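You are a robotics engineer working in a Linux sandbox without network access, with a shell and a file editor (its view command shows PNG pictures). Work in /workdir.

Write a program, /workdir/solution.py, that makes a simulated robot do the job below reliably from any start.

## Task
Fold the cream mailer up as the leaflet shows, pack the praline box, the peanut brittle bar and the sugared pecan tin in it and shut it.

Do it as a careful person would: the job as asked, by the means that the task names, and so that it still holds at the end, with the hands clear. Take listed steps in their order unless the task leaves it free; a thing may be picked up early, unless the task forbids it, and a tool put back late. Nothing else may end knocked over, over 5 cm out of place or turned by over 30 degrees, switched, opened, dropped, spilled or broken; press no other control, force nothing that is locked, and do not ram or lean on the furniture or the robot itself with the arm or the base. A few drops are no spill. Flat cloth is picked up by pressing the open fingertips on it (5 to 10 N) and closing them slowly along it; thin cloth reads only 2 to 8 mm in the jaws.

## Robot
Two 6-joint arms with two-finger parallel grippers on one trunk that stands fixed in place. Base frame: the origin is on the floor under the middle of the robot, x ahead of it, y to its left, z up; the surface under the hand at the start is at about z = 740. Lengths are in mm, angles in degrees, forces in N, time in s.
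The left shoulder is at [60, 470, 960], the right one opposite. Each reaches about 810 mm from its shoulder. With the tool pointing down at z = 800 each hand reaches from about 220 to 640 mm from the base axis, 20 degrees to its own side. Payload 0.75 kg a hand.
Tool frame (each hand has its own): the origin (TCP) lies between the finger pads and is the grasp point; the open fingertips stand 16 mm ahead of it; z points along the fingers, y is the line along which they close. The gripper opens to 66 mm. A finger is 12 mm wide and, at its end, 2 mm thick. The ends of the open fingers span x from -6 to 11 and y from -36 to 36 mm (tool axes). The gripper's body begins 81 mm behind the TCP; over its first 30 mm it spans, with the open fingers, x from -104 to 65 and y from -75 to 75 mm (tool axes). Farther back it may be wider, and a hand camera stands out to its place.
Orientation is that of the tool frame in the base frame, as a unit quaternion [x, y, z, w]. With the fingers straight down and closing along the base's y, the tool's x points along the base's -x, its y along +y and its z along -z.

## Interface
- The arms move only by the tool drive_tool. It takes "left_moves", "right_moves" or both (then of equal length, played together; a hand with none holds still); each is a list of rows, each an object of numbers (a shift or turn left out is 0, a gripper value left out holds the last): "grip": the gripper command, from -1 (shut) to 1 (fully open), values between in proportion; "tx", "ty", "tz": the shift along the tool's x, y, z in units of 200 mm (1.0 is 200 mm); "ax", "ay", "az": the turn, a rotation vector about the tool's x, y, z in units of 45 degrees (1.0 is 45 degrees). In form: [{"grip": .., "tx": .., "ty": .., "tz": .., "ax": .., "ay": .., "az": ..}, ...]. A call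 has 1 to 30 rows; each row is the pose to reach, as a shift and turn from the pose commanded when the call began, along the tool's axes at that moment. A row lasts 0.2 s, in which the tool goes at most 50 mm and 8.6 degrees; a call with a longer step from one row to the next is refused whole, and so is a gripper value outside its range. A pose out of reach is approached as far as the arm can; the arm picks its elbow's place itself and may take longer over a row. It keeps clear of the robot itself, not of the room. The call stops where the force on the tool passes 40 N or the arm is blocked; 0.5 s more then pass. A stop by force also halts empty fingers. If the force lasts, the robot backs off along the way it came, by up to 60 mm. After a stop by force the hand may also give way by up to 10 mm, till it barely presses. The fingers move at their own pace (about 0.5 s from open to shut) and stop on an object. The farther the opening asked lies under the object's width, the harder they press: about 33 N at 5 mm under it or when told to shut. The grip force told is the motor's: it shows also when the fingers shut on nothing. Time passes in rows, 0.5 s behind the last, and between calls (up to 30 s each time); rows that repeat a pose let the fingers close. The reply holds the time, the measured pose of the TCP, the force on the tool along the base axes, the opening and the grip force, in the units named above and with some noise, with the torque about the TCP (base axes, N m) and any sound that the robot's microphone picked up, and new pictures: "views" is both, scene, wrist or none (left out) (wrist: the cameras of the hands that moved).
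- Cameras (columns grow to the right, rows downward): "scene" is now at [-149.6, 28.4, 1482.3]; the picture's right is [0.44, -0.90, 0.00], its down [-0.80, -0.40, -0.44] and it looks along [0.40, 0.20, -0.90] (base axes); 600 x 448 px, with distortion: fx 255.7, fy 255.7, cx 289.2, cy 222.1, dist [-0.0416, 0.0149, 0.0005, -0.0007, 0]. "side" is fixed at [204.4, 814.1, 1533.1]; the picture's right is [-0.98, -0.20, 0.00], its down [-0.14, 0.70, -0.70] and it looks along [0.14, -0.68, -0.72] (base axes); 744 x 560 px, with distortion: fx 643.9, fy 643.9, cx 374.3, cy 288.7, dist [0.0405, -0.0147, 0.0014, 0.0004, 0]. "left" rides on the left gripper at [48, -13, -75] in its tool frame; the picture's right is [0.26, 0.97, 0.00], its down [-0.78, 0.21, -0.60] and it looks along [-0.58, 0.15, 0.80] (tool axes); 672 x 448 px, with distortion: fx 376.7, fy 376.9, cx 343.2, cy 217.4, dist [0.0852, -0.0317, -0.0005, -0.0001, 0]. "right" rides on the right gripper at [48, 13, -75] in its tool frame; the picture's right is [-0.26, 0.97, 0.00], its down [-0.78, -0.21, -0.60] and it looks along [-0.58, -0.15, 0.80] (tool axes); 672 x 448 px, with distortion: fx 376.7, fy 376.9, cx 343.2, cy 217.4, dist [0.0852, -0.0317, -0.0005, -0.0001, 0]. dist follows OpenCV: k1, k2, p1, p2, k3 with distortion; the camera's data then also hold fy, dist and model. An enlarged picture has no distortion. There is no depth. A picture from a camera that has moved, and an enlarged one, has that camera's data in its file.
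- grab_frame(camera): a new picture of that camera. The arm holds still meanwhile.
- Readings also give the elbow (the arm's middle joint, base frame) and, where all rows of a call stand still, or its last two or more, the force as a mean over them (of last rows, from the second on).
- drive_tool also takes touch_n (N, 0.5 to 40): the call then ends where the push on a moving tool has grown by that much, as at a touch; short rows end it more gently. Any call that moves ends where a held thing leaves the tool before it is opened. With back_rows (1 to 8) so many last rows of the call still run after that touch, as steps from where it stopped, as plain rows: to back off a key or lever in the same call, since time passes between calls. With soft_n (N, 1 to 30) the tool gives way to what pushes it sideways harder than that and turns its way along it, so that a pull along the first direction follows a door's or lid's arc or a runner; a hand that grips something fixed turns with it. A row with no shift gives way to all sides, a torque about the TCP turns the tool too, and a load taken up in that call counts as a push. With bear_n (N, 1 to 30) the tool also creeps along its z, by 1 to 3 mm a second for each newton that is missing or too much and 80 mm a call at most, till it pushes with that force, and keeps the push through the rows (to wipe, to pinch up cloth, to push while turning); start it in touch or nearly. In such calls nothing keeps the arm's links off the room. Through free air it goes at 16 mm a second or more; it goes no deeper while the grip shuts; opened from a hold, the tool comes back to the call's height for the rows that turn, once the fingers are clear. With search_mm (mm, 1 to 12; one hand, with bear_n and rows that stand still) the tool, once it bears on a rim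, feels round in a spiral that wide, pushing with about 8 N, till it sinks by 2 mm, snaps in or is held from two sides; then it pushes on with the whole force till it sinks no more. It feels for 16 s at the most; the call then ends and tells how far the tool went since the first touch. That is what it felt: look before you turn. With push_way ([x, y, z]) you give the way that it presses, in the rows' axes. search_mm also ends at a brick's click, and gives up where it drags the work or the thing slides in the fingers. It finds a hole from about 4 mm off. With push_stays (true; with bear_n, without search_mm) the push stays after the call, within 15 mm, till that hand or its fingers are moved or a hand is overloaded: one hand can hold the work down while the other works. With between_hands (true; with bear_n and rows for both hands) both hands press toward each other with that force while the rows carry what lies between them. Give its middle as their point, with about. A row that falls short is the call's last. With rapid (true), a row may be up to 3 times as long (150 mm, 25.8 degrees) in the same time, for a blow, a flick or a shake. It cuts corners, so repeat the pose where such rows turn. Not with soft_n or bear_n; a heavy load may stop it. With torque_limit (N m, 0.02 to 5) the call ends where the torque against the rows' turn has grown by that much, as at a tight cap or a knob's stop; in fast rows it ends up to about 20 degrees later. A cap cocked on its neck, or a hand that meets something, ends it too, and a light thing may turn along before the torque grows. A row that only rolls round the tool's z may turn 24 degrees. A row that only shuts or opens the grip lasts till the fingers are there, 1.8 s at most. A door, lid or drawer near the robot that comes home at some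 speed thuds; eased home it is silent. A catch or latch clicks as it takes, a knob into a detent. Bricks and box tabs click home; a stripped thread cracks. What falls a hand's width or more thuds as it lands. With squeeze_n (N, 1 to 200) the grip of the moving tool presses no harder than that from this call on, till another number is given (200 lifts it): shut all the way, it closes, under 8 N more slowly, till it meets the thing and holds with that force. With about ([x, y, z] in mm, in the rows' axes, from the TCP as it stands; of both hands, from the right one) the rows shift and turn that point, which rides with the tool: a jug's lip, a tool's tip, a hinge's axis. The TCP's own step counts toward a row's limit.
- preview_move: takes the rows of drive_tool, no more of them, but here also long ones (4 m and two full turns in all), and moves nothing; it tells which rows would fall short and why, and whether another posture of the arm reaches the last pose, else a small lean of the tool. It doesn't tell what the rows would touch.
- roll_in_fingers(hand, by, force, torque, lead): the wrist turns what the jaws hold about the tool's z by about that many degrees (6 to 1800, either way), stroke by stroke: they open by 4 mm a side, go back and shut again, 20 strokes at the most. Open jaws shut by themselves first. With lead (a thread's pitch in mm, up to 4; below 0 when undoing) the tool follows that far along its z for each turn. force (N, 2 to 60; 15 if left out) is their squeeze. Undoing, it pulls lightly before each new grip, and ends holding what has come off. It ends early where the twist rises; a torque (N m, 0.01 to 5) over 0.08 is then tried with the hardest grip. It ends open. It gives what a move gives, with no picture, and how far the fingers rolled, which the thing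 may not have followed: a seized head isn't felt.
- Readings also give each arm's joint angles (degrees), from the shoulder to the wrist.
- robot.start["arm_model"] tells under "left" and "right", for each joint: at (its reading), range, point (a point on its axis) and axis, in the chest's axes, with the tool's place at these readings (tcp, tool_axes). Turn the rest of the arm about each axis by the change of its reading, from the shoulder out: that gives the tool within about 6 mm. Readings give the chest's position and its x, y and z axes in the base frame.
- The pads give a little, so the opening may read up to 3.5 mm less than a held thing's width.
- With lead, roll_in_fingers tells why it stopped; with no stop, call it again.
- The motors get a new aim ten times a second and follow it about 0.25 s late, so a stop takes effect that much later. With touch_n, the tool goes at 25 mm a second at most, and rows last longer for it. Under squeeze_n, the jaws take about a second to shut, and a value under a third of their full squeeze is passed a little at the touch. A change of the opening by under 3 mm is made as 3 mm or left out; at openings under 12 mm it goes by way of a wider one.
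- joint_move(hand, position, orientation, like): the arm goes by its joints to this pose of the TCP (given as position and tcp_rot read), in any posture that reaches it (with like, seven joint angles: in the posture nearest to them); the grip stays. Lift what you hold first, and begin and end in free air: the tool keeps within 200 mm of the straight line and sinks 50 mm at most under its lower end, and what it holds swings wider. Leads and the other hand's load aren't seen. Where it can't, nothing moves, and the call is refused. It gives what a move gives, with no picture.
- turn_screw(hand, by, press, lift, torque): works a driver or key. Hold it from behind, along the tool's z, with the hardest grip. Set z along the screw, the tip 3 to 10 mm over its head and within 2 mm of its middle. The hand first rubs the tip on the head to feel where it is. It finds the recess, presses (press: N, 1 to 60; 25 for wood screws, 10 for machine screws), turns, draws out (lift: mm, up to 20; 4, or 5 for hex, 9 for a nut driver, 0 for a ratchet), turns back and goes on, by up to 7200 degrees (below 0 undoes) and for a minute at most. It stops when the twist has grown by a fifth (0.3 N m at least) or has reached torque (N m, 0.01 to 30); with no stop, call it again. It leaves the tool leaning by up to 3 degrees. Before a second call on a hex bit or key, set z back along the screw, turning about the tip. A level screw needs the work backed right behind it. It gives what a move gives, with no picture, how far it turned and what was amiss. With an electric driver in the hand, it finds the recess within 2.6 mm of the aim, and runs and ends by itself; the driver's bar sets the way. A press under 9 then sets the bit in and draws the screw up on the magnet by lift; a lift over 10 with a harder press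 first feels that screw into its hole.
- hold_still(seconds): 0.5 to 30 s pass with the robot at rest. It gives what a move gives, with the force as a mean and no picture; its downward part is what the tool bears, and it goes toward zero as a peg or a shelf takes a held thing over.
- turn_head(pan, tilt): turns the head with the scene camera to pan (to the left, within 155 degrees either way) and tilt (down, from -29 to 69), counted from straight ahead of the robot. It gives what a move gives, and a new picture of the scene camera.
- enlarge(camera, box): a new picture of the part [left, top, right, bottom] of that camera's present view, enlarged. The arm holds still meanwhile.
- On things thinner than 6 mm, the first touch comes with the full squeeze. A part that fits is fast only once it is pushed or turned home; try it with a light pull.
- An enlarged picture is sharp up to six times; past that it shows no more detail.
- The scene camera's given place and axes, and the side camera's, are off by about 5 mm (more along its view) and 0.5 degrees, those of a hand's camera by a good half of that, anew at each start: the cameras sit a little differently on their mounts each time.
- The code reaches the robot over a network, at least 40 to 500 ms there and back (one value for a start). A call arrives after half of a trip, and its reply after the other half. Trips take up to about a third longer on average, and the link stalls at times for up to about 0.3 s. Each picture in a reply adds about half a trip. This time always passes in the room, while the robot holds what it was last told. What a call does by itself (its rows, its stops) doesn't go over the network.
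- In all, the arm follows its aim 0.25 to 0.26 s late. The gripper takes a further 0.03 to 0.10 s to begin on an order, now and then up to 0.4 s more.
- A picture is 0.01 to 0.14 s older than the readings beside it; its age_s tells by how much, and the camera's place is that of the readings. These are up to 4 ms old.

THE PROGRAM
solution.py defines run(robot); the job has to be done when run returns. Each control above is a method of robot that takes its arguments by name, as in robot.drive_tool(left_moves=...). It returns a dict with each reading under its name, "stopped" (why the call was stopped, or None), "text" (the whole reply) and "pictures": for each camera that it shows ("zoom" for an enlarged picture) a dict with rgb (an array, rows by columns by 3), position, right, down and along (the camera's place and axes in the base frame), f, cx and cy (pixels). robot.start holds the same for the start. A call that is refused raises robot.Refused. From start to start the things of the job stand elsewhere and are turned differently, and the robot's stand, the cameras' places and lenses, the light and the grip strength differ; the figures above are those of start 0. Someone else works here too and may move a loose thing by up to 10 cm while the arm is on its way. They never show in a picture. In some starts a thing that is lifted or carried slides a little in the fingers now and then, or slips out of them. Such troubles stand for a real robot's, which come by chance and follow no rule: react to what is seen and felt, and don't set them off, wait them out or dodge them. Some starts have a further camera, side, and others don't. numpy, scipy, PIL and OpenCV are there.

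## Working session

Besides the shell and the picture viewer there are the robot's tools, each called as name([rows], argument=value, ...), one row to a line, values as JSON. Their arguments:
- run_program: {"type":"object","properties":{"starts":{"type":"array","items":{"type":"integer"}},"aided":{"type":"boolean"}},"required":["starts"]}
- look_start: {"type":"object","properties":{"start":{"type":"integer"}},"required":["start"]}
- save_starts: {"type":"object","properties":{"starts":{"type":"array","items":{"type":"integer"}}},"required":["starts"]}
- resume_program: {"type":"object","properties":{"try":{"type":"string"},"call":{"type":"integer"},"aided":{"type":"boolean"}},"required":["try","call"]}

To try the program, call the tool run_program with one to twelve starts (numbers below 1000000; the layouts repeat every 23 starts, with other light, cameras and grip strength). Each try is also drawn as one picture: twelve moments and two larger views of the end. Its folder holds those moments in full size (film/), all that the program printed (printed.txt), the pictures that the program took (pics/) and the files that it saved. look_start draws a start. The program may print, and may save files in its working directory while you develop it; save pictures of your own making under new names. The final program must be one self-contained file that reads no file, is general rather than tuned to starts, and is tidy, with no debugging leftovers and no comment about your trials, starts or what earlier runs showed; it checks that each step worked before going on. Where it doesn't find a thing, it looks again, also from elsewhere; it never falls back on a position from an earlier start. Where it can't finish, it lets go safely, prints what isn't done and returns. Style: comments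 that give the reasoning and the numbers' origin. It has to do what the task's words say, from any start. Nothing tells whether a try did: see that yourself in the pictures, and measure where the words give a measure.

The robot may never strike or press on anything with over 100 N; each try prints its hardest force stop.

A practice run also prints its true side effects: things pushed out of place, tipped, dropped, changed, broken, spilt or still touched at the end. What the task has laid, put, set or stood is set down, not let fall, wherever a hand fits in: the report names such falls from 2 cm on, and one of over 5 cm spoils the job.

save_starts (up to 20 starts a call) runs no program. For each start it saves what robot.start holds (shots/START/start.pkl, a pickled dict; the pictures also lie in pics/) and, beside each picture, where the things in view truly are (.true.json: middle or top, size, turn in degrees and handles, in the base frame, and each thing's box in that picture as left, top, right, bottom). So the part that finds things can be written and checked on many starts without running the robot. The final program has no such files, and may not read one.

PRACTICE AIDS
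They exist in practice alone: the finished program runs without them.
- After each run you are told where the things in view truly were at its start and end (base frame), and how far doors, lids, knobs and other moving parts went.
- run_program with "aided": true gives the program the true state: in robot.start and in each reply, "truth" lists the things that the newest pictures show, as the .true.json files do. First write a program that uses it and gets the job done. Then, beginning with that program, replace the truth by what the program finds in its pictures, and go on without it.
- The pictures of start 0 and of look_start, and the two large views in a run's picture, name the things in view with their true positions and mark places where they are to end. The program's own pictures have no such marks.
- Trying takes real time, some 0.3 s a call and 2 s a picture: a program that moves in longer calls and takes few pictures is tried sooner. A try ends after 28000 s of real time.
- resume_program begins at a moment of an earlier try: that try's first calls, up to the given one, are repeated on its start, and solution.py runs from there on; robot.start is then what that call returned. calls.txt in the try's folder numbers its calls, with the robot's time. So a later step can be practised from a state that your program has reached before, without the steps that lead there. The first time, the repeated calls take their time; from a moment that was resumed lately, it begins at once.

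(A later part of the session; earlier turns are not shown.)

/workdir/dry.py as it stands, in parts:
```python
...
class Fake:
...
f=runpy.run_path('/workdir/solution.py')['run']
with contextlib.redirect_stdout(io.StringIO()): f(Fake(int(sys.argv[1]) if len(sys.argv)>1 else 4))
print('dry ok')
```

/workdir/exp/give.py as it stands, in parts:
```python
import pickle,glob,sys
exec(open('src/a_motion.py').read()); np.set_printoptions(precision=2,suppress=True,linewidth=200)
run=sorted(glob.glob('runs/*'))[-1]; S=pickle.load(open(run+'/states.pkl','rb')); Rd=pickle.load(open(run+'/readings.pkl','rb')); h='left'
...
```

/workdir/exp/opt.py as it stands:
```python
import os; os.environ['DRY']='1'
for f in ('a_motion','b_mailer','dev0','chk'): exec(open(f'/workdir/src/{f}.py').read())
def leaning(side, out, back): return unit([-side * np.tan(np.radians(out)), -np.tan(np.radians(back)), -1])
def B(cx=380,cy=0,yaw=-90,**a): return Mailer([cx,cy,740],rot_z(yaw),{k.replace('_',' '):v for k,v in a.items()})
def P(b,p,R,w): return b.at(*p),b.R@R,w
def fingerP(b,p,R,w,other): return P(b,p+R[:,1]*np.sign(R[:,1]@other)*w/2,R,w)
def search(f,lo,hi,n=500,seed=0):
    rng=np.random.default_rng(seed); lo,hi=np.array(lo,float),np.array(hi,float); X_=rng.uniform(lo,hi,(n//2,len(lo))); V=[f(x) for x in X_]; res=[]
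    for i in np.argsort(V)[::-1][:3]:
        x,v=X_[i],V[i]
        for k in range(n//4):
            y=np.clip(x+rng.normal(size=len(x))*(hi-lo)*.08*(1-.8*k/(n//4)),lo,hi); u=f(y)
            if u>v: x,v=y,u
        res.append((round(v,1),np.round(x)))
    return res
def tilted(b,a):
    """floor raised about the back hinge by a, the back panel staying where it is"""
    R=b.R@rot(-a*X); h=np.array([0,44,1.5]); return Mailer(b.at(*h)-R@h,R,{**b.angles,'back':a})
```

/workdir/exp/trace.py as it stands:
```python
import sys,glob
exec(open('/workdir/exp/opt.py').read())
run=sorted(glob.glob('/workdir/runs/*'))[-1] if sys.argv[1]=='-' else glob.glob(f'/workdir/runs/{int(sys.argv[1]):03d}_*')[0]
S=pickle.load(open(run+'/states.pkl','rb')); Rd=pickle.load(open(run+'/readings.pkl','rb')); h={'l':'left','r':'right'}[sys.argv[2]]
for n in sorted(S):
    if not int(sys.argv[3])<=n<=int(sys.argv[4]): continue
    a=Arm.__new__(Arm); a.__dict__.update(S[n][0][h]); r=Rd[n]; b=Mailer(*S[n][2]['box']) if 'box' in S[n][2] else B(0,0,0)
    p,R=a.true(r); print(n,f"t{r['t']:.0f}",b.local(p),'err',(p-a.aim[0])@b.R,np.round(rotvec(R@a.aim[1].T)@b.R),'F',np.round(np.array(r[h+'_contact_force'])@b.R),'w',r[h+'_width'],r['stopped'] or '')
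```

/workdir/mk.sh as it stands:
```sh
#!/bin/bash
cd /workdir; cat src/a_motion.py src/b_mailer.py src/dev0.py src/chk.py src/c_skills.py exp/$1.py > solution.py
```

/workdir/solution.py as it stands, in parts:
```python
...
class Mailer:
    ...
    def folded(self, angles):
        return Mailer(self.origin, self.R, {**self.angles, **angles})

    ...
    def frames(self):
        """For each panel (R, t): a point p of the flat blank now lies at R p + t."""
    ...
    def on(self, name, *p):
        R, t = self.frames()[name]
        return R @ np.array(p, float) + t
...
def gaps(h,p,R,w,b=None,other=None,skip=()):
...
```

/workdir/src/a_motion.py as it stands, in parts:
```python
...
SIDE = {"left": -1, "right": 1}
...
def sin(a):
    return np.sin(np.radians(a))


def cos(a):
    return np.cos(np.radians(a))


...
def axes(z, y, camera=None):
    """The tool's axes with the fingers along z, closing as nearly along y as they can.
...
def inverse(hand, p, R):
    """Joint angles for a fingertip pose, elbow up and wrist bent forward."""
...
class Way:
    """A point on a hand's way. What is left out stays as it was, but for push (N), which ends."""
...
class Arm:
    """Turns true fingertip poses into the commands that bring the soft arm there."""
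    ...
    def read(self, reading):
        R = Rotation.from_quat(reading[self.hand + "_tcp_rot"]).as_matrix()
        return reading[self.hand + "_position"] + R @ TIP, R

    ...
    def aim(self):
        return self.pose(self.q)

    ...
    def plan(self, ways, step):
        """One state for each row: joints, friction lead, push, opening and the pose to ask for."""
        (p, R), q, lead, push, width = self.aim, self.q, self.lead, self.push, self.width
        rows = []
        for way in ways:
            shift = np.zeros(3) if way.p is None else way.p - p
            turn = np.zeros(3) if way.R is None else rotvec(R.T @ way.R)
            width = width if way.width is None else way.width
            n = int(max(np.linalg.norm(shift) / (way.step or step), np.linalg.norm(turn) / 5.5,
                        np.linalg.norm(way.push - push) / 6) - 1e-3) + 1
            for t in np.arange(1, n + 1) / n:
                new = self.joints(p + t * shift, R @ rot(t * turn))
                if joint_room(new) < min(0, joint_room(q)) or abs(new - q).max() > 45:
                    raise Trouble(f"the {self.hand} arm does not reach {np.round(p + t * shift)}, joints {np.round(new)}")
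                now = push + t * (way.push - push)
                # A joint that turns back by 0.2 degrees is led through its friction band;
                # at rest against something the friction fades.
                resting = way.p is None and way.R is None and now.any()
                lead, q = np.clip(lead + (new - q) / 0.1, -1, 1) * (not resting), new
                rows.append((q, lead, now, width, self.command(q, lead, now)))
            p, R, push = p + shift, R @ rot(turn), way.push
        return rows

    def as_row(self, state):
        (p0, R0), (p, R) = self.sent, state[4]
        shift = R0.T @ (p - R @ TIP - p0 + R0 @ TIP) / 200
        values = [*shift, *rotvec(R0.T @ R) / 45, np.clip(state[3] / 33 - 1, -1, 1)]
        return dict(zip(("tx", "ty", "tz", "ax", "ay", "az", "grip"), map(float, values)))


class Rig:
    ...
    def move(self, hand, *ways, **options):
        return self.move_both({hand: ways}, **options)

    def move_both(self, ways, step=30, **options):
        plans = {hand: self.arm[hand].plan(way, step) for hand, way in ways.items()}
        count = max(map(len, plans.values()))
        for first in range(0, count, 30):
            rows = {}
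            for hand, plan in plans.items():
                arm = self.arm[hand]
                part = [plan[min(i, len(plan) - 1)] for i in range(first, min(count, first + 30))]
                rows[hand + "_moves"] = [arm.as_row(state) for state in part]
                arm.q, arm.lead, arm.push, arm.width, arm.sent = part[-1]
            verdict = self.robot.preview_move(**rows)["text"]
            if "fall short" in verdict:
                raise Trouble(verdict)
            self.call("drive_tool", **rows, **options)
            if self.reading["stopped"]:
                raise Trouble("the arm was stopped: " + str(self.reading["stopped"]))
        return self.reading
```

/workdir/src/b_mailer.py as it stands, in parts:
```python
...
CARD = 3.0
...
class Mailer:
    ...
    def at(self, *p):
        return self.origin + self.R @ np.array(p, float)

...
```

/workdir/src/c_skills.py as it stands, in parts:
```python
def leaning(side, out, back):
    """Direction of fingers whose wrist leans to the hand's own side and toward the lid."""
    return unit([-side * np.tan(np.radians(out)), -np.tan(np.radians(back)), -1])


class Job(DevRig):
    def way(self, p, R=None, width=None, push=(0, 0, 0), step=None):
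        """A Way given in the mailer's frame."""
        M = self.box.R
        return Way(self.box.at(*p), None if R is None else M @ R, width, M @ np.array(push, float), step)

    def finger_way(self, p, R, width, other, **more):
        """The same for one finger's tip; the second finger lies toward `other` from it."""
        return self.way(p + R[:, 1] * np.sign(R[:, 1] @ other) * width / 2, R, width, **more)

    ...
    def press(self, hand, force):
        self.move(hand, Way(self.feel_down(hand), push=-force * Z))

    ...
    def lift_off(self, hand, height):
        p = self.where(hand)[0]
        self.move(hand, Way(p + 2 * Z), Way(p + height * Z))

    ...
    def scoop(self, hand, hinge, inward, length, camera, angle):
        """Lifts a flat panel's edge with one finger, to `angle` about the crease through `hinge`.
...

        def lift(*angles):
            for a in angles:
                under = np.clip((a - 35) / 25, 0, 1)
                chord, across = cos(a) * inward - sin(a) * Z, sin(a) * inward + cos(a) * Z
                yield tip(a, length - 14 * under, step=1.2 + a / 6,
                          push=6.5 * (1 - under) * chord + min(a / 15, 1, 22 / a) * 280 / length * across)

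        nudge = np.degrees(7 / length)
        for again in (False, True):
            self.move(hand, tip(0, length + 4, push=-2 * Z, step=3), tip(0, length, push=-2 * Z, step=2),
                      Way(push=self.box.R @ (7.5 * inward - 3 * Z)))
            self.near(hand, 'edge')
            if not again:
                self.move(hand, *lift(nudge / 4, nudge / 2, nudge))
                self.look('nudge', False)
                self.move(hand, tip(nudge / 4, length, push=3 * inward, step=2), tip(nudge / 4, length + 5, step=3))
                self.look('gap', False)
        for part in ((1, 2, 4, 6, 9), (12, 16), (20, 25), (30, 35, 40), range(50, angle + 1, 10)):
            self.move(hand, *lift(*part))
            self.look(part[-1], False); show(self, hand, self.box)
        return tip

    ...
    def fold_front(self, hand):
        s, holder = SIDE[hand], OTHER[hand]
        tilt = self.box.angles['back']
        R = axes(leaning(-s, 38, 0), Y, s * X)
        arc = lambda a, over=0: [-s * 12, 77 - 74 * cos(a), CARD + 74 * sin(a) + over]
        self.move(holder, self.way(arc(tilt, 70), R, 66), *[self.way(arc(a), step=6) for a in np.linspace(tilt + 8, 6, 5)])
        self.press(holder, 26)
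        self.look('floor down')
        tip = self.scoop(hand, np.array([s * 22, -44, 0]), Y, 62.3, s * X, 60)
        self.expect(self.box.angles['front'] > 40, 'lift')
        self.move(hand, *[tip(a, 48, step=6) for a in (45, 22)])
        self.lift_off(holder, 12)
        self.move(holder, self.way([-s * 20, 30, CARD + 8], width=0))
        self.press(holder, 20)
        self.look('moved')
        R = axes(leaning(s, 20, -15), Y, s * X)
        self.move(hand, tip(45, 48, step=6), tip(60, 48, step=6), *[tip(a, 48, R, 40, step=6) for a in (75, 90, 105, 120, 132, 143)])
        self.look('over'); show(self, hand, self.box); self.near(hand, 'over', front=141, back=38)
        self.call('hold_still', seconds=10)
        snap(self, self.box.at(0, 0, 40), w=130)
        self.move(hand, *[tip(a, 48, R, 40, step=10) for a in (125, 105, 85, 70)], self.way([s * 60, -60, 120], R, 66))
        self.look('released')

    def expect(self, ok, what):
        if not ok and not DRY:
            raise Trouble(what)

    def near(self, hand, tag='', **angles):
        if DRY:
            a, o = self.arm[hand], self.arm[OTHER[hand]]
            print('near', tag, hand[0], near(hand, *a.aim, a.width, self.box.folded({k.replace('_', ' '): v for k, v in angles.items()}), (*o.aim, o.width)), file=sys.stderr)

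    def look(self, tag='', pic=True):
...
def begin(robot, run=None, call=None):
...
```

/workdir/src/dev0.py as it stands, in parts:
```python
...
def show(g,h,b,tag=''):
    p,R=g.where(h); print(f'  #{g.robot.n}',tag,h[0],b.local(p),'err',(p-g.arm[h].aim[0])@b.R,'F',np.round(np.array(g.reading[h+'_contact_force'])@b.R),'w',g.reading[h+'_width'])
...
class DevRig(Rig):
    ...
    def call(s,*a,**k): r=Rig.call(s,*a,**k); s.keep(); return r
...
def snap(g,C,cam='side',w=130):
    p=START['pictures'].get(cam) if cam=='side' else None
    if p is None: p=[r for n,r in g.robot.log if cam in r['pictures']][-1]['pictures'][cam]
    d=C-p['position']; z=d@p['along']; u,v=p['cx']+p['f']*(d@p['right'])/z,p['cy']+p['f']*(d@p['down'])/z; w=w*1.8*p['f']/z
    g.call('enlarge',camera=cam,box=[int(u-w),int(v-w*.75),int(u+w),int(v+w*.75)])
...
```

View /workdir/runs/030_start4/film.png

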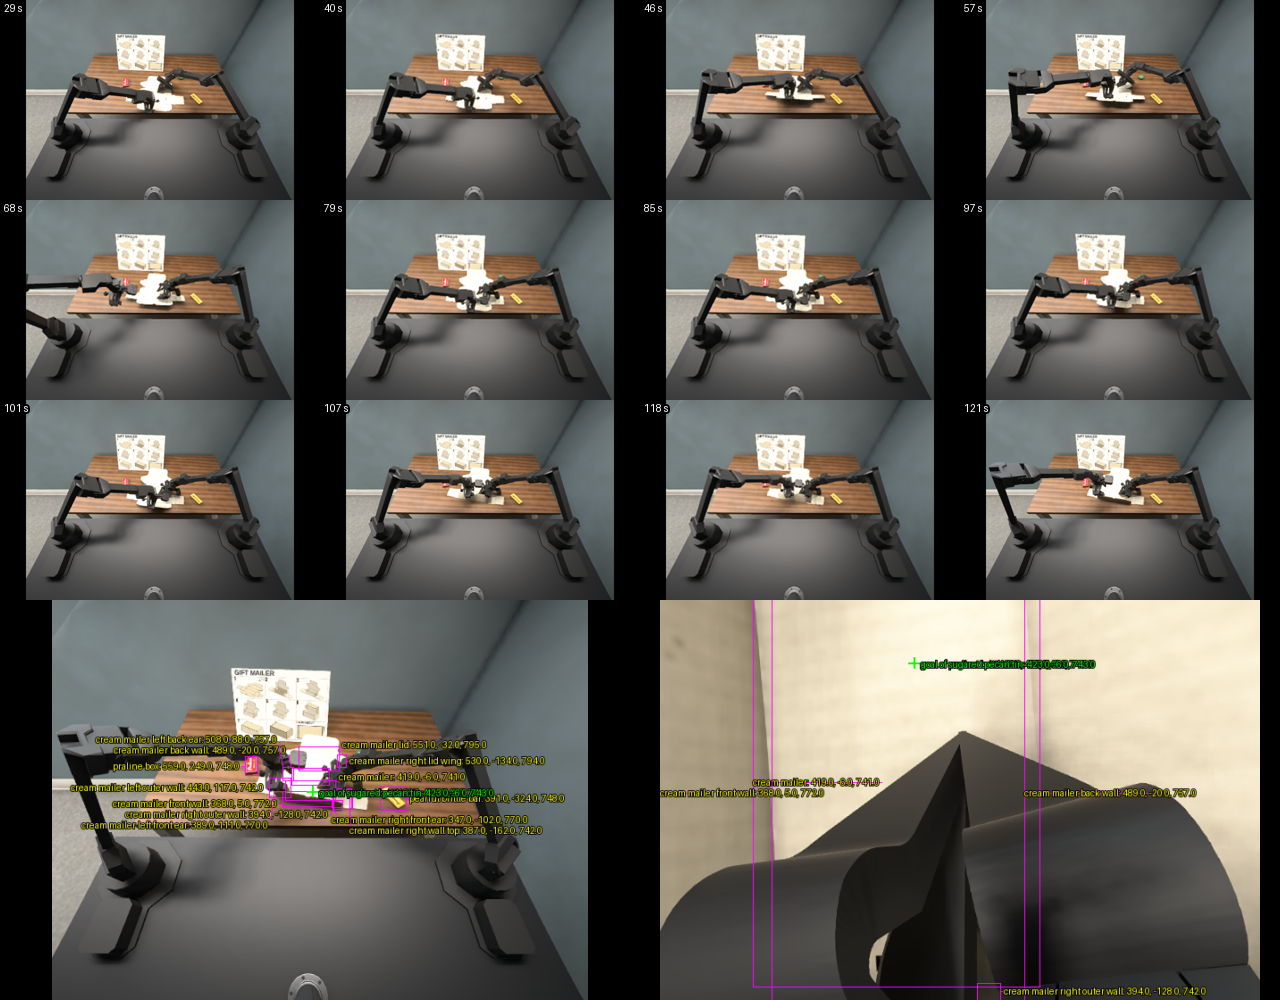

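```bash
cd /workdir; python3 - <<'EOF'
import re
s=open('src/c_skills.py').read()
a=s.index("        def lift(*angles):"); b=s.index("        nudge = np.degrees")
s=s[:a]+'''        def lift(*angles):
            for a in angles:
                chord, across = cos(a) * inward - sin(a) * Z, sin(a) * inward + cos(a) * Z
                yield tip(a, length, step=1.2 + a / 6,
                          push=np.interp(a, (20, 60), (6.5, 2)) * chord + min(a / 15, 1, 22 / a) * 280 / length * across)

'''+s[b:]
a=s.index("        for part in ((1, 2, 4, 6, 9)"); b=s.index("        return tip")
s=s[:a]+'''        self.move(hand, *lift(1, 2, 4, 6, 9, 12, 16, 20, 25, 30, 35, *range(40, angle + 1, 10)))
        self.look('lifted', False); show(self, hand, self.box)
'''+s[b:]
a=s.index("        self.move(hand, *[tip(a, 48, step=6) for a in (45, 22)])"); b=s.index("    def expect(")
s=s[:a]+'''        self.move(hand, *[tip(a, 62.3, step=8) for a in (50, 40, 30)], tip(25, 75))
        self.lift_off(holder, 12)
        self.move(holder, self.way([-s * 20, 30, CARD + 8], width=0))
        self.press(holder, 22)
        self.look('moved')
        self.push_front(hand)

    def push_front(self, hand):
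        s = SIDE[hand]
        hinge, rest = np.array([s * 22, -44, CARD / 2]), self.box.angles['front']

        def tip(a, off=0, depth=14, force=1, **more):
            lean = np.interp(a, (60, 110), (30, 15))
            R = axes(leaning(s, np.interp(a, (60, 110), (0, 20)), -lean), Y, s * X)
            along, across = sin(a) * Z - cos(a) * Y, sin(a) * Y + cos(a) * Z
            steep = min(a, 90 - lean)
            down = cos(90 - lean - steep) * along + sin(90 - lean - steep) * across
            p = hinge + 62.3 * along - CARD / 2 * across - depth * down - off * Y
            return self.finger_way(p, R, np.interp(a, (90, 120), (66, 40)), Y, step=7,
                                   push=force * min(a - rest, a / 2) / 14 * across)

        self.move(hand, tip(rest, 12), tip(rest, 1))
        for part in ((40, 50, 60), (70, 80, 90), (100, 110, 120), (130, 138, 146)):
            self.move(hand, *[tip(a) for a in part if a > rest + 3])
            self.look(part[-1], False); show(self, hand, self.box)
        self.near(hand, 'over', front=141, back=32)
        self.call('hold_still', seconds=10)
        snap(self, self.box.at(0, 0, 40), w=130)
        self.move(hand, *[tip(a, force=(a - 85) / 56) for a in (130, 115, 100, 85)], tip(70, force=0))
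        self.move(hand, Way(self.arm[hand].aim[0] + 60 * Z))
        self.look('released')

'''+s[b:]
open('src/c_skills.py','w').write(s)
EOF
cat > exp/e17.py <<'EOF'
def run(robot):
    g=begin(robot,30,62)
    hand='left'; s=-1; holder='right'
    tip = g.scoop(hand, np.array([s * 22, -44, 0]), Y, 62.3, s * X, 60)
    g.expect(g.box.angles['front'] > 40, 'lift')
    g.move(hand, *[tip(a, 62.3, step=8) for a in (50, 40, 30)], tip(25, 75))
    g.lift_off(holder, 12)
    g.move(holder, g.way([-s * 20, 30, CARD + 8], width=0))
    g.press(holder, 22)
    g.look('moved')
    g.push_front(hand)
EOF
./mk.sh e17; sed -n 55,70p runs/030_start4/calls.txt; cat exp/e14.py
```

```text
55 68.2 s drive_tool
56 68.3 s preview_move
57 69.8 s drive_tool
58 69.9 s preview_move
59 71.3 s drive_tool
60 71.4 s preview_move
61 73.0 s drive_tool
62 73.1 s grab_frame
63 73.3 s preview_move
64 75.9 s drive_tool
65 76.0 s preview_move
66 77.4 s drive_tool
67 77.5 s preview_move
68 79.3 s drive_tool
69 79.5 s preview_move
70 81.5 s drive_tool
def run(robot):
    g=begin(robot,21,23); h='left'; s=-1
    g.look('start')
    g.move('right',Way(push=-20*Z)); show(g,'right',g.box)
    for lean_,N in ((10,6),(10,10),(10,15),(2,10),(20,10)):
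        g.look(pic=False)
        R = axes(leaning(s, 0, -lean_), Y, -s * X)
        tip = lambda angle, r, **more: g.finger_way(np.array([s * 25, -44 - r * cos(angle), r * sin(angle)]), R, 66, Y, **more)
        g.move(h,g.finger_way(np.array([s * 25, -111, 8]), R, 66, Y))
        z = g.feel_down(h)[2] - tip(0, 68).p[2]; g.arm[h].shift[2] -= z
        print('== lean',lean_,'N',N,'z',round(z,1))
        g.move(h, tip(0, 67, push=-2 * Z), tip(0, 62.3, push=-2 * Z, step=2), Way(push=g.box.R@[0, N, -3]))
        show(g,h,g.box); tipzoom(g,h,np.sign(R[1, 1]) * -1)
        for a in (2,4,7,10):
            L=.36*a
            g.move(h,tip(a, 62.3, push=[0, N * cos(a)+L*sin(a), L*cos(a)-N * sin(a)],step=1)); show(g,h,g.box); g.look(a,False)
            if a>3 and g.box.angles['front']<1.5: break
        tipzoom(g,h,np.sign(R[1, 1]) * -1)
        g.move(h,tip(a,68),g.finger_way(np.array([s * 25, -113, 12]), R, 66, Y))
```

resume_program(try="030_start4", call=62, aided=true)

```text
start 4: the program crashed; ended at 121 s after 41 calls; force stops 0; side effects: gift box is still touched; gift box back is still touched; picture: runs/031_start4/film.png
truly, at the start (base frame, mm): cream mailer middle [353.0, -24.0, 741.0], turned -94.0 degrees; praline box middle [559.0, 249.0, 748.0], turned 8.0 degrees; cream mailer inside top [357.0, -25.0, 743.0], turned -94.0 degrees; peanut brittle bar middle [391.0, -324.0, 748.0], turned 33.0 degrees; sugared pecan tin middle [629.0, -235.0, 748.0], turned 49.0 degrees; cream mailer right outer wall middle [345.0, -149.0, 741.0], turned to -0.0 degrees (shut 90.0, open 0.0); cream mailer right wall top middle [343.0, -184.0, 741.0], turned to -0.0 degrees (shut 90.0, open 0.0); cream mailer right front ear middle [273.0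, -128.0, 741.0], turned to -0.0 degrees (shut 90.0, open 0.0); cream mailer right inner wall middle [341.0, -218.0, 741.0], turned to -0.0 degrees (shut 90.0, open 0.0); cream mailer right back ear middle [420.0, -138.0, 741.0], turned to 0.0 degrees (shut 90.0, open 0.0); cream mailer left front ear middle [287.0, 89.0, 741.0], turned to -0.0 degrees (shut 90.0, open 0.0); cream mailer front wall middle [278.0, -20.0, 741.0], turned to -0.0 degrees (shut 90.0, open 0.0); cream mailer left outer wall middle [361.0, 100.0, 741.0], turned to -0.0 degrees (shut 90.0, open 0.0); cream mailer left wall top middle [363.0, 135.0, 741.0], turned to -0.0 degrees (shut 90.0, open 0.0); cream mailer back wall middle [429.0, -29.0, 741.0], turned to -0.0 degrees (shut 90.0, open 0.0); cream mailer left inner wall middle [366.0, 169.0, 741.0], turned to -0.0 degrees (shut 90.0, open 0.0)
truly, at the end (base frame, mm): cream mailer middle [410.0, -6.0, 758.0], turned -99.0 degrees; praline box middle [559.0, 249.0, 748.0], turned 8.0 degrees; cream mailer inside top [415.0, -6.0, 758.0], turned -99.0 degrees; peanut brittle bar middle [391.0, -324.0, 748.0], turned 33.0 degrees; sugared pecan tin middle [629.0, -235.0, 748.0], turned 49.0 degrees; cream mailer front wall middle [351.0, 3.0, 800.0], turned to 28.2 degrees (shut 90.0, open 0.0); cream mailer back wall middle [482.0, -16.0, 745.0], turned to 28.6 degrees (shut 90.0, open 0.0); cream mailer right back ear middle [464.0, -124.0, 744.0], turned to 0.1 degrees (shut 90.0, open 0.0); cream mailer left front ear middle [368.0, 111.0, 799.0], turned to -0.5 degrees (shut 90.0, open 0.0); cream mailer right outer wall middle [393.0, -129.0, 761.0], turned to 5.3 degrees (shut 90.0, open 0.0); cream mailer lid middle [554.0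, -27.0, 752.0], turned to 0.0 degrees (shut 90.0, open 0.0); cream mailer right lid wing middle [538.0, -130.0, 752.0], turned to 0.1 degrees (shut 90.0, open 0.0); cream mailer left outer wall middle [430.0, 118.0, 761.0], turned to 4.1 degrees (shut 90.0, open 0.0); cream mailer right wall top middle [389.0, -164.0, 764.0], turned to -0.1 degrees (shut 90.0, open 0.0); cream mailer right front ear middle [335.0, -104.0, 798.0], turned to -1.2 degrees (shut 90.0, open 0.0); cream mailer left back ear middle [496.0, 92.0, 745.0], turned to 0.1 degrees (shut 90.0, open 0.0)
truly, parts that move: cream mailer right outer wall turns from 90 (shut) to 0 (open) degrees: -0 at the start, -0 to 5.6 on the way, 5.3 at the end; cream mailer right wall top turns from 90 (shut) to 0 (open) degrees: -0 at the start, -0.1 to -0 on the way, -0.1 at the end; cream mailer right front ear turns from 90 (shut) to 0 (open) degrees: -0 at the start, -1.2 to -0 on the way, -1.2 at the end; cream mailer right inner wall turns from 90 (shut) to 0 (open) degrees: -0 at the start, -0 to -0 on the way, -0 at the end; cream mailer right back ear turns from 90 (shut) to 0 (open) degrees: 0 at the start, 0 to 0.1 on the way, 0.1 at the end; cream mailer left front ear turns from 90 (shut) to 0 (open) degrees: -0 at the start, -0.8 to -0 on the way, -0.5 at the end; cream mailer front wall turns from 90 (shut) to 0 (open) degrees: -0 at the start, -0 to 54.4 on the way, 28.2 at the end; cream mailer left outer wall turns from 90 (shut) to 0 (open) degrees: -0 at the start, -0 to 5.1 on the way, 4.1 at the end
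z 0.2
  #70 nudge t81 [396.   -1.8] -93.8  b=31 f=6 lo=1 ro=1
  #72 gap t83 [396.2  -2. ] -93.9  b=31 f=1 ro=1
  #76 lifted t90 [396.4  -2. ] -94.0  b=31 f=54 ro=1
  #76  l [-20.6 -50.6  58.5] err [ 1.3 -7.1 -4. ] F [-8. -9.  0.] w 65.9
  #87 moved t98 [397.3  -1.1] -93.9  b=30 f=24
  #91 60 t102 [397.8  -1.1] -93.8 tilt6 b=30 f=44 lo=1 ro=2
  #91  l [-17.7 -47.6  58.8] err [ 4.2 -6.3 -0.3] F [-0. -4. -4.] w 65.9
  #93 90 t104 [400.1  -1.2] -93.9 tilt20 b=29 f=44 lo=4 ro=4
  #93  l [-18.4 -22.4  61.4] err [ 6.  -7.4  0.2] F [ 7. -1. -2.] w 65.9
  #95 120 t105 [405.7  -0.9] -96.4 tilt36 b=36 f=36 lo=5 rfe=-1 ro=6
  #95  l [-21.1  -8.6  49.4] err [ 1.5 -5.6  0.8] F [-10. -14.   8.] w 41.1
  #97 146 t107 [407.8  -4.6] -98.3 tilt20 b=27 f=52 lfe=-1 lo=3 rfe=-1 ro=5
  #97  l [-18.1 -18.1  26.7] err [  9.1 -24.1  -7.7] F [ -9. -19.  10.] w 42.2
Traceback (most recent call last):
  File "solution.py", line 658, in run
    g.push_front(hand)
    ~~~~~~~~~~~~^^^^^^
  File "solution.py", line 615, in push_front
    self.move(hand, Way(self.arm[hand].aim[0] + 60 * Z))
    ~~~~~~~~~^^^^^^^^^^^^^^^^^^^^^^^^^^^^^^^^^^^^^^^^^^^
  File "solution.py", line 244, in move
    return self.move_both({hand: ways}, **options)
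           ~~~~~~~~~~~~~~^^^^^^^^^^^^^^^^^^^^^^^^^
  File "solution.py", line 259, in move_both
    self.call("drive_tool", **rows, **options)
    ~~~~~~~~~^^^^^^^^^^^^^^^^^^^^^^^^^^^^^^^^^
  File "solution.py", line 394, in call
    def call(s,*a,**k): r=Rig.call(s,*a,**k); s.keep(); return r
                          ~~~~~~~~^^^^^^^^^^
  File "solution.py", line 226, in call
    self.reading = {**self.reading, **getattr(self.robot, name)(**arguments)}
                                      ~~~~~~~~~~~~~~~~~~~~~~~~~^^^^^^^^^^^^^
  File "solution.py", line 349, in f
    s.n+=1; r=getattr(s._r,name)(**k)
              ~~~~~~~~~~~~~~~~~~^^^^^
Refused: row 1 steps farther than a row can; nothing moved
```

```bash
cd /workdir; cat > tmp/d.py <<'EOF'
exec(open('/workdir/exp/opt.py').read())
S=pickle.load(open('/workdir/runs/031_start4/states.pkl','rb')); n=max(S); print(n)
a=Arm.__new__(Arm); a.__dict__.update(S[n][0]['left']); print(a.q,a.lead,a.push,a.sent[0],a.aim[0])
for st in a.plan([Way(a.aim[0]+60*Z)],30): print(st[0],a.as_row(st))
EOF
python3 tmp/d.py; python3 exp/trace.py - l 88 110; python3 exp/trace.py - r 86 110|head -4; tail -3 runs/031_start4/calls.txt
```

```text
101
[ 62.   37.9  86.3 -31.5  41.6 -14.5] [ 1.  1.  1. -1.  1.  1.] [0. 0. 0.] [380.8  24.3 805.8] [376.7  23.3 801.3]
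[ 62.   34.8  85.3 -29.3  45.1 -17.4] {'tx': -0.04815276133902773, 'ty': 0.13701940242240765, 'tz': -0.21047991285197765, 'ax': -0.030962015639331007, 'ay': -0.04210911202965606, 'az': -0.010916151692934447, 'grip': 1.0}
[ 62.   32.1  83.7 -27.4  48.9 -20.2] {'tx': -0.05088373576922368, 'ty': 0.2043967807076411, 'tz': -0.34635000849443637, 'ax': -0.0308604367540912, 'ay': -0.0417466056203214, 'az': -0.012045199665469844, 'grip': 1.0}
89 t100 [-22.2 -67.1  30.4] err [-0.2 -0.3  0.2] [-0. -0.  0.] F [-6. -4.  2.] w 65.9 
91 t102 [-17.7 -47.6  58.8] err [ 4.2 -6.3 -0.3] [-0. -0. -1.] F [-0. -4. -4.] w 65.9 
93 t104 [-18.4 -22.4  61.4] err [ 6.  -7.4  0.2] [ 0.  0. -1.] F [ 7. -1. -2.] w 65.9 
95 t105 [-21.1  -8.6  49.4] err [ 1.5 -5.6  0.8] [-0.  1. -1.] F [-10. -14.   8.] w 41.1 
97 t107 [-18.1 -18.1  26.7] err [  9.1 -24.1  -7.7] [-2.  2. -3.] F [ -9. -19.  10.] w 42.2 
98 t118 [-17.6 -16.5  26.2] err [  9.6 -22.5  -8.1] [-1.  1. -3.] F [ -8. -17.   9.] w 42.5 
99 t118 [-17.6 -16.5  26.2] err [  9.6 -22.5  -8.1] [-1.  1. -3.] F [ -8. -17.   9.] w 42.5 
101 t120 [-22.2 -34.3  61.5] err [ 0.8 -1.8  0.2] [-0. -0.  0.] F [-0.  0.  2.] w 65.5 
86 t98 [20.2 34.7  2.6] err [-0.2  0.5 -0.2] [ 0.  0. -0.] F [-1. -1. 15.] w 0.0 
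87 t98 [21.1 33.9  2.6] err [-0.2  0.5 -0.2] [ 0.  0. -0.] F [-1. -1. 15.] w 0.0 
89 t100 [21.1 33.8  2.5] err [-0.2  0.5 -0.3] [ 0. -0. -0.] F [ 0. -2. 15.] w 0.0 
91 t102 [21.  34.1  3.4] err [-0.5  1.1  0.6] [ 0.  0. -0.] F [-1. -0. 19.] w 0.0 
100 117.8 s preview_move
101 120.4 s drive_tool
102 120.6 s preview_move
```

```bash
cd /workdir; python3 exp/trace.py - r 62 86; python3 exp/trace.py - l 62 80
```

```text
64 t76 [12.4  4.3  2.6] err [ 0.   0.1 -0. ] [-0. -0. -0.] F [-4.  3. 15.] w 65.9 
66 t77 [12.4  4.4  2.6] err [ 0.   0.2 -0. ] [-0. -0. -0.] F [-4.  3. 15.] w 65.9 
68 t79 [12.4  4.3  2.6] err [ 0.   0.1 -0. ] [-0. -0. -0.] F [-5.  4. 15.] w 65.9 
70 t81 [12.2  4.4  2.6] err [ 0.   0.1 -0. ] [-0. -0. -0.] F [-4.  3. 15.] w 65.9 
72 t83 [12.4  4.3  2.6] err [ 0.4  0.2 -0. ] [ 0. -0. -0.] F [-3.  3. 16.] w 65.9 
74 t85 [12.6  4.5  2.4] err [ 0.6  0.4 -0.2] [ 0. -0. -0.] F [-3.  3. 15.] w 65.9 
76 t90 [12.7  4.4  2.3] err [ 0.7  0.5 -0.3] [ 0. -0. -0.] F [-3.  2. 15.] w 65.9 
78 t92 [12.6  4.3  2.4] err [ 0.6  0.4 -0.2] [ 0. -0. -0.] F [-2.  3. 16.] w 65.9 
80 t94 [11.8  4.8 14.3] err [-0.8  0.5 -0.1] [0. 0. 0.] F [-4.  5. -5.] w 65.9 
82 t95 [21.  33.5 10.7] err [ 1.   3.5 -0.3] [ 0. -0. -0.] F [ 5. -4.  2.] w 0.0 
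84 t96 [20.4 34.2  2.8] err [0.4 4.2 3.8] [-0.  0. -0.] F [ 4. -5.  5.] w 0.0 
86 t98 [20.2 34.7  2.6] err [-0.2  0.5 -0.2] [ 0.  0. -0.] F [-1. -1. 15.] w 0.0 
64 t76 [-22.7 -80.8  16.8] err [-0.7 -0.4  0.5] [0. 0. 0.] F [0. 2. 2.] w 65.9 
66 t77 [-22.6 -81.2   8.5] err [-0.6 -0.8  4.2] [0. 0. 0.] F [-3. -1. 10.] w 65.9 
68 t79 [-21.8 -75.5   8.5] err [ 0.2 -1.  -0.1] [ 0.  0. -0.] F [-4. -7. -0.] w 65.9 
70 t81 [-21.6 -75.5  13.8] err [ 0.6 -1.5 -1.8] [-0.  0. -0.] F [-1. -5. -6.] w 65.9 
72 t83 [-21.9 -79.9   9.5] err [ 0.2 -0.2 -0.9] [0. 0. 0.] F [ 7.  4. -3.] w 65.9 
74 t85 [-22.3 -75.5   8.7] err [-0.3 -1.1  0.1] [ 0. -0. -0.] F [ 0. -3.  0.] w 65.9 
76 t90 [-20.6 -50.6  58.5] err [ 1.3 -7.1 -4. ] [-1.  1. -1.] F [-8. -9.  0.] w 65.9 
78 t92 [-20.4 -80.3  39.9] err [ 1.6 -0.2 -0.3] [-0. -0. -0.] F [ 7.  4. -2.] w 65.9 
80 t94 [-20.5 -80.7  40. ] err [ 1.5 -0.6 -0.2] [-0. -0. -0.] F [ 6.  3. -3.] w 65.9 
```

```bash
cd /workdir; python3 - <<'EOF'
s=open('src/a_motion.py').read()
s=s.replace('''            for t in np.arange(1, n + 1) / n:
                new =''','''            times = np.arange(1, n + 1.0)
            if np.linalg.norm(shift) > 13 * n:
                # From speed the soft joints overshoot by millimetres and stick there: ease off.
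                times = np.r_[times[:-1], n - 0.4, n - 0.12, n]
            for t in times / n:
                new =''')
s=s.replace("def move_both(self, ways, step=30,","def move_both(self, ways, step=24,")
open('src/a_motion.py','w').write(s)
s=open('src/c_skills.py').read()
s=s.replace("[-s * 20, 30, CARD + 8]","[-s * 20, 13, CARD + 8]")
open('src/c_skills.py','w').write(s)
EOF
cat > exp/e17.py <<'EOF'
def run(robot):
    g=begin(robot,31,80)
    hand='left'; s=-1; holder='right'
    g.move(holder, g.way([-s * 20, 13, CARD + 8], axes(leaning(-s,38,15),X,Y),width=0))
    g.press(holder, 24)
    g.look('moved')
    g.push_front(hand)
EOF
cat > tmp/d.py <<'EOF'
exec(open('/workdir/exp/opt.py').read())
b=B(397,-1,-94,front=141,back=31)
for out,back in ((38,0),(38,15),(38,22),(30,22),(45,10)):
  for cl,cam in ((Y,-X),(X,Y),(X,-Y)):
    print(out,back,cl,cam,near('right',*P(b,[20,13,3],axes(leaning(1,out,back),cl,cam),0),b,lim=6,skip=('floor',)))
EOF
python3 tmp/d.py
```

```text
38 0 [0. 1. 0.] [-1. -0. -0.] f-1/f -19, f-1/rfe 6
38 0 [1. 0. 0.] [0. 1. 0.] f-1/f -13, f+1/f -19, f+1/rfe 3, room -2
38 0 [1. 0. 0.] [-0. -1. -0.] f-1/f -19, f-1/rfe 3, f+1/f -13
38 15 [0. 1. 0.] [-1. -0. -0.] f-1/f -8
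38 15 [1. 0. 0.] [0. 1. 0.] f-1/f -2, f+1/f -11, room 2
38 15 [1. 0. 0.] [-0. -1. -0.] dummy/D 1, dummy/rW -12, f-1/f -11, f+1/f -2
38 22 [0. 1. 0.] [-1. -0. -0.] rail/D -2, rail/rW 2, f-1/f 0, f-1/rfe 5
38 22 [1. 0. 0.] [0. 1. 0.] cam/b 1, cam/D 4, cam/rbe 0, cam/rW 6, f-1/f 4, f+1/f -4
38 22 [1. 0. 0.] [-0. -1. -0.] dummy/D -13, dummy/rW -18, f-1/f -4, f+1/f 4
30 22 [0. 1. 0.] [-1. -0. -0.] rail/D 2, f-1/f 3
30 22 [1. 0. 0.] [0. 1. 0.] cam/b 5, cam/D 5, cam/rW 5, f-1/f 5, f+1/f 1
30 22 [1. 0. 0.] [-0. -1. -0.] dummy/D -17, dummy/K 4, dummy/rW -16, f-1/f 1, f+1/f 5
45 10 [0. 1. 0.] [-1. -0. -0.] dummy/table 1, dummy/ri 0, f-1/f -13, f-1/rfe -3
45 10 [1. 0. 0.] [0. 1. 0.] rail/rfe 6, f-1/f -8, f+1/f -17, f+1/rfe -3, room 3
45 10 [1. 0. 0.] [-0. -1. -0.] dummy/rW -9, f-1/f -17, f-1/rfe -3, f+1/f -8
```

```bash
cd /workdir; python3 - <<'EOF'
s=open('src/c_skills.py').read()
s=s.replace("[-s * 20, 13, CARD + 8], width=0","[-s * 20, 23, CARD + 8], axes(leaning(-s, 34, 17), Y, s * X), 0")
s=s.replace("push=force * min(a - rest, a / 2) / 14 * across)","push=force * min(a - rest, a / 2) / 10 * (across - np.interp(a, (90, 125), (0.7, 0)) * along))")
open('src/c_skills.py','w').write(s)
EOF
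cat > exp/e17.py <<'EOF'
def run(robot):
    g=begin(robot,31,80)
    hand='left'; s=-1; holder='right'
    g.move(holder, g.way([-s * 20, 23, CARD + 8], axes(leaning(-s, 34, 17), Y, s * X),width=0))
    g.press(holder, 24)
    g.look('moved')
    g.push_front(hand)
EOF
./mk.sh e17
```

```text
(no output)
```

resume_program(try="031_start4", call=80, aided=true)

```text
start 4: the program ran to its end; ended at 123 s after 24 calls; force stops 0; side effects: gift box is still touched; picture: runs/032_start4/film.png
truly, at the start (base frame, mm): cream mailer middle [353.0, -24.0, 741.0], turned -94.0 degrees; praline box middle [559.0, 249.0, 748.0], turned 8.0 degrees; cream mailer inside top [357.0, -25.0, 743.0], turned -94.0 degrees; peanut brittle bar middle [391.0, -324.0, 748.0], turned 33.0 degrees; sugared pecan tin middle [629.0, -235.0, 748.0], turned 49.0 degrees; cream mailer right outer wall middle [345.0, -149.0, 741.0], turned to -0.0 degrees (shut 90.0, open 0.0); cream mailer right wall top middle [343.0, -184.0, 741.0], turned to -0.0 degrees (shut 90.0, open 0.0); cream mailer right front ear middle [273.0, -128.0, 741.0], turned to -0.0 degrees (shut 90.0, open 0.0); cream mailer right inner wall middle [341.0, -218.0, 741.0], turned to -0.0 degrees (shut 90.0, open 0.0); cream mailer right back ear middle [420.0, -138.0, 741.0], turned to 0.0 degrees (shut 90.0, open 0.0); cream mailer left front ear middle [287.0, 89.0, 741.0], turned to -0.0 degrees (shut 90.0, open 0.0); cream mailer front wall middle [278.0, -20.0, 741.0], turned to -0.0 degrees (shut 90.0, open 0.0); cream mailer left outer wall middle [361.0, 100.0, 741.0], turned to -0.0 degrees (shut 90.0, open 0.0); cream mailer left wall top middle [363.0, 135.0, 741.0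], turned to -0.0 degrees (shut 90.0, open 0.0); cream mailer back wall middle [429.0, -29.0, 741.0], turned to -0.0 degrees (shut 90.0, open 0.0); cream mailer left inner wall middle [366.0, 169.0, 741.0], turned to -0.0 degrees (shut 90.0, open 0.0)
truly, at the end (base frame, mm): cream mailer middle [400.0, -3.0, 741.0], turned -94.0 degrees; praline box middle [559.0, 249.0, 748.0], turned 8.0 degrees; cream mailer inside top [404.0, -3.0, 743.0], turned -94.0 degrees; peanut brittle bar middle [391.0, -324.0, 748.0], turned 33.0 degrees; sugared pecan tin middle [629.0, -235.0, 748.0], turned 49.0 degrees; cream mailer back wall middle [471.0, -8.0, 757.0], turned to 29.7 degrees (shut 90.0, open 0.0); cream mailer front wall middle [354.0, 0.0, 773.0], turned to 86.4 degrees (shut 90.0, open 0.0); cream mailer right back ear middle [462.0, -116.0, 756.0], turned to 0.0 degrees (shut 90.0, open 0.0); cream mailer right outer wall middle [391.0, -128.0, 741.0], turned to 0.0 degrees (shut 90.0, open 0.0); cream mailer right front ear middle [343.0, -108.0, 771.0], turned to -11.3 degrees (shut 90.0, open 0.0); cream mailer lid middle [535.0, -12.0, 794.0], turned to 0.1 degrees (shut 90.0, open 0.0); cream mailer right wall top middle [389.0, -162.0, 742.0], turned to 0.0 degrees (shut 90.0, open 0.0); cream mailer right lid wing middle [527.0, -116.0, 793.0], turned to 0.1 degrees (shut 90.0, open 0.0); cream mailer left front ear middle [357.0, 109.0, 771.0], turned to -11.3 degrees (shut 90.0, open 0.0); cream mailer left back ear middle [477.0, 101.0, 756.0], turned to 0.0 degrees (shut 90.0, open 0.0); cream mailer left outer wall middle [408.0, 122.0, 742.0], turned to 0.0 degrees (shut 90.0, open 0.0)
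truly, parts that move: cream mailer right outer wall turns from 90 (shut) to 0 (open) degrees: -0 at the start, -0 to 0.7 on the way, 0 at the end; cream mailer right wall top turns from 90 (shut) to 0 (open) degrees: -0 at the start, -0 to -0 on the way, 0 at the end; cream mailer right front ear turns from 90 (shut) to 0 (open) degrees: -0 at the start, -25.2 to -0 on the way, -11.3 at the end; cream mailer right inner wall turns from 90 (shut) to 0 (open) degrees: -0 at the start, -0 to -0 on the way, -0 at the end; cream mailer right back ear turns from 90 (shut) to 0 (open) degrees: 0 at the start, 0 to 0 on the way, 0 at the end; cream mailer left front ear turns from 90 (shut) to 0 (open) degrees: -0 at the start, -25.2 to -0 on the way, -11.3 at the end; cream mailer front wall turns from 90 (shut) to 0 (open) degrees: -0 at the start, -0 to 145.5 on the way, 86.4 at the end; cream mailer left outer wall turns from 90 (shut) to 0 (open) degrees: -0 at the start, -0 to 0.6 on the way, 0 at the end
  #87 moved t98 [398.5  -2.8] -93.4  b=30 f=24
  #91 60 t102 [398.6  -2.8] -93.4  b=30 f=55
  #91  l [-19.9 -47.1  56.4] err [ 2.1 -6.2 -2.7] F [ 0. -4. -5.] w 65.9
  #93 90 t104 [398.6  -2.9] -93.4  b=30 f=83
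  #93  l [-21.2 -21.8  58.6] err [ 3.3 -7.2 -2.5] F [ 6. -1. -1.] w 65.9
  #95 120 t106 [399.3  -2.7] -93.8  b=30 f=119
  #95  l [-21.3  -4.8  49.3] err [ 2.2 -2.3  0.6] F [-3. -7.  4.] w 40.3
  #97 146 t107 [399.4  -2.8] -93.8  b=30 f=141 lfe=-11 rfe=-11
  #97  l [-21.   10.1  38.2] err [ 2.7 -4.4  3.9] F [ -9. -10.  13.] w 40.7
  #104 released t122 [399.5  -2.9] -93.9  b=30 f=86 lfe=-11 rfe=-11
```

```bash
cd /workdir
python3 - <<'EOF'
s=open('dry.py').read()
s=s.replace("f(Fake(int(sys.argv[1]) if len(sys.argv)>1 else 4))","f(F)")
s=s.replace("with contextlib","""F=Fake(int(sys.argv[1]) if len(sys.argv)==2 else 4)
import re,glob
m=re.search(r'begin\\(robot,(\\d+),(\\d+)\\)',open('/workdir/solution.py').read())
if m:
    d=glob.glob(f'/workdir/runs/{int(m[1]):03d}_*')[0]; F.r.update(pickle.load(open(d+'/readings.pkl','rb'))[int(m[2])]); F.start=dict(F.r)
    for h,a in pickle.load(open(d+'/states.pkl','rb'))[int(m[2])][0].items():
        p,R=a['sent']; F.r[h+'_position']=(p-R@[2.5,0,15]).tolist(); F.r[h+'_tcp_rot']=Ro.from_matrix(R).as_quat().tolist()
with contextlib""")
open('dry.py','w').write(s)
EOF
cat > tmp/d.py <<'EOF'
exec(open('/workdir/exp/opt.py').read())
def pose(b,x,y,phi,a,ao,cam,w=0):
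    bb=b.folded({'back':a}); p=bb.on('lid',x,y,1.5); A=b.folded({'back':ao}).frames()['lid'][0]
    return p,A@axes(sin(phi)*X-cos(phi)*Y,Z,cam*Y),w
for cx in (370,400):
 for phi in (45,60,75,85):
  for cam in (1,-1):
    b=B(cx,0,-90,front=85,back=30); o=[]
    for a,ao,w in ((30,30,50),(30,50,50),(60,60,3),(90,90,3),(120,120,3),(143,143,3)):
        g=gaps('left',*pose(b,-62,172,phi,a,ao,cam,w),b.folded({'back':a}),skip=('lid','left wing','tuck')); k=min(g,key=g.get); o.append(f'{k} {g[k]:.0f}')
    print(cx,phi,cam,o)
EOF
python3 tmp/d.py
```

```text
370 45 1 ['room -18', 'room -14', 'room 15', 'room 33', 'room 10', 'rail/stand 1']
370 45 -1 ['room -18', 'room -14', 'room 14', 'room 33', 'room 5', 'rail/stand -2']
370 60 1 ['room -20', 'room -2', 'room 18', 'room 37', 'room 33', 'room 4']
370 60 -1 ['room -20', 'room -3', 'room 18', 'room 38', 'room 3', 'room 3']
370 75 1 ['room -3', 'dummy/table -11', 'room 17', 'room 31', 'dummy/li 28', 'f+1/f 9']
370 75 -1 ['room -3', 'room 2', 'room 18', 'room 29', 'room 5', 'f-1/f 9']
370 85 1 ['rail/table -6', 'dummy/table -28', 'dummy/table 11', 'dummy/li 22', 'dummy/li 8', 'dummy/li -5']
370 85 -1 ['rail/table -4', 'room 2', 'room 16', 'room 22', 'room 6', 'f-1/lfe 4']
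400 45 1 ['room -17', 'room -14', 'room 7', 'room 36', 'room 10', 'room -2']
400 45 -1 ['room -17', 'room -14', 'room 7', 'room 36', 'room -6', 'room -1']
400 60 1 ['room -20', 'room -18', 'room 13', 'room 34', 'room 33', 'room 9']
400 60 -1 ['room -20', 'room -17', 'room 12', 'room 34', 'room -2', 'room 8']
400 75 1 ['room -11', 'dummy/table -11', 'room 13', 'room 28', 'dummy/li 28', 'f+1/f 9']
400 75 -1 ['room -12', 'room -5', 'room 13', 'room 29', 'room 1', 'f-1/f 9']
400 85 1 ['rail/table -6', 'dummy/table -28', 'dummy/table 11', 'dummy/li 22', 'dummy/li 8', 'dummy/li -5']
400 85 -1 ['room -5', 'room -3', 'room 12', 'room 24', 'room 2', 'f-1/lfe 4']
```

```bash
cd /workdir; cat > tmp/d.py <<'EOF'
exec(open('/workdir/exp/opt.py').read())
def pose(b,x,y,phi,a,ao,cam,w=0):
    bb=b.folded({'back':a}); p=bb.on('lid',x,y,1.5); A=b.folded({'back':ao}).frames()['lid'][0]
    return p,A@axes(sin(phi)*X-cos(phi)*Y,Z,cam*Y),w
for cx in (400,):
 for phi in (60,70,80):
  for y in (150,172):
   for cam in (1,-1):
    b=B(cx,0,-90,front=85,back=30); o=[]
    for a,ao,w in ((30,50,66),(30,65,66),(30,80,66),(60,60,3),(143,143,3)):
        ps=pose(b,-62,y,phi,a,ao,cam,w)
        g=gaps('left',*ps,b.folded({'back':a}),skip=('lid','left wing','tuck') if w<9 else ()); k=min(g,key=g.get); o.append(f'{k} {g[k]:.0f}')
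    print(cx,phi,y,cam,o,np.round(inverse('left',*pose(b,-62,y,phi,30,65,cam)[:2])))
EOF
python3 tmp/d.py
```

```text
400 60 150 1 ['room -7', 'room 2', 'f-1/K 2', 'room 12', 't+1/f -8'] [23. 66. 51. 69. 70. 97.]
400 60 150 -1 ['room -8', 'room 2', 'f+1/K 2', 'room 12', 't-1/f -8'] [ 23.  66.  50.  69.  71. -82.]
400 60 172 1 ['room -18', 'room -2', 'f-1/K 2', 'room 13', 'room 9'] [ 22.  70.  41.  67.  73. 103.]
400 60 172 -1 ['room -17', 'room -2', 'f+1/K 2', 'room 12', 'room 8'] [ 22.  70.  39.  67.  74. -76.]
400 70 150 1 ['dummy/table -12', 'dummy/table -17', 'dummy/table -17', 'room 13', 'f+1/lfe -10'] [22. 66. 58. 82. 69. 86.]
400 70 150 -1 ['room -3', 'room 2', 'f+1/D 4', 'room 13', 'f-1/lfe -10'] [ 22.  66.  58.  82.  69. -93.]
400 70 172 1 ['room -6', 'dummy/table -6', 'dummy/table -6', 'room 13', 't+1/f 10'] [21. 68. 50. 80. 71. 91.]
400 70 172 -1 ['room -7', 'room -1', 'room 4', 'room 13', 't-1/f 10'] [ 21.  69.  49.  79.  71. -88.]
400 80 150 1 ['dummy/table -31', 'dummy/table -39', 'dummy/table -41', 'dummy/table 2', 'f+1/lfe -15'] [22. 67. 63. 94. 71. 76.]
400 80 150 -1 ['room -2', 'room 1', 'room 3', 'room 12', 'f-1/lfe -15'] [  22.   67.   63.   94.   71. -104.]
400 80 172 1 ['dummy/table -20', 'dummy/table -28', 'dummy/table -30', 'room 13', 'dummy/li 2'] [21. 69. 56. 92. 71. 81.]
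400 80 172 -1 ['room -4', 'room -1', 'room 1', 'room 13', 'f-1/f 6'] [ 21.  69.  56.  92.  71. -98.]
```

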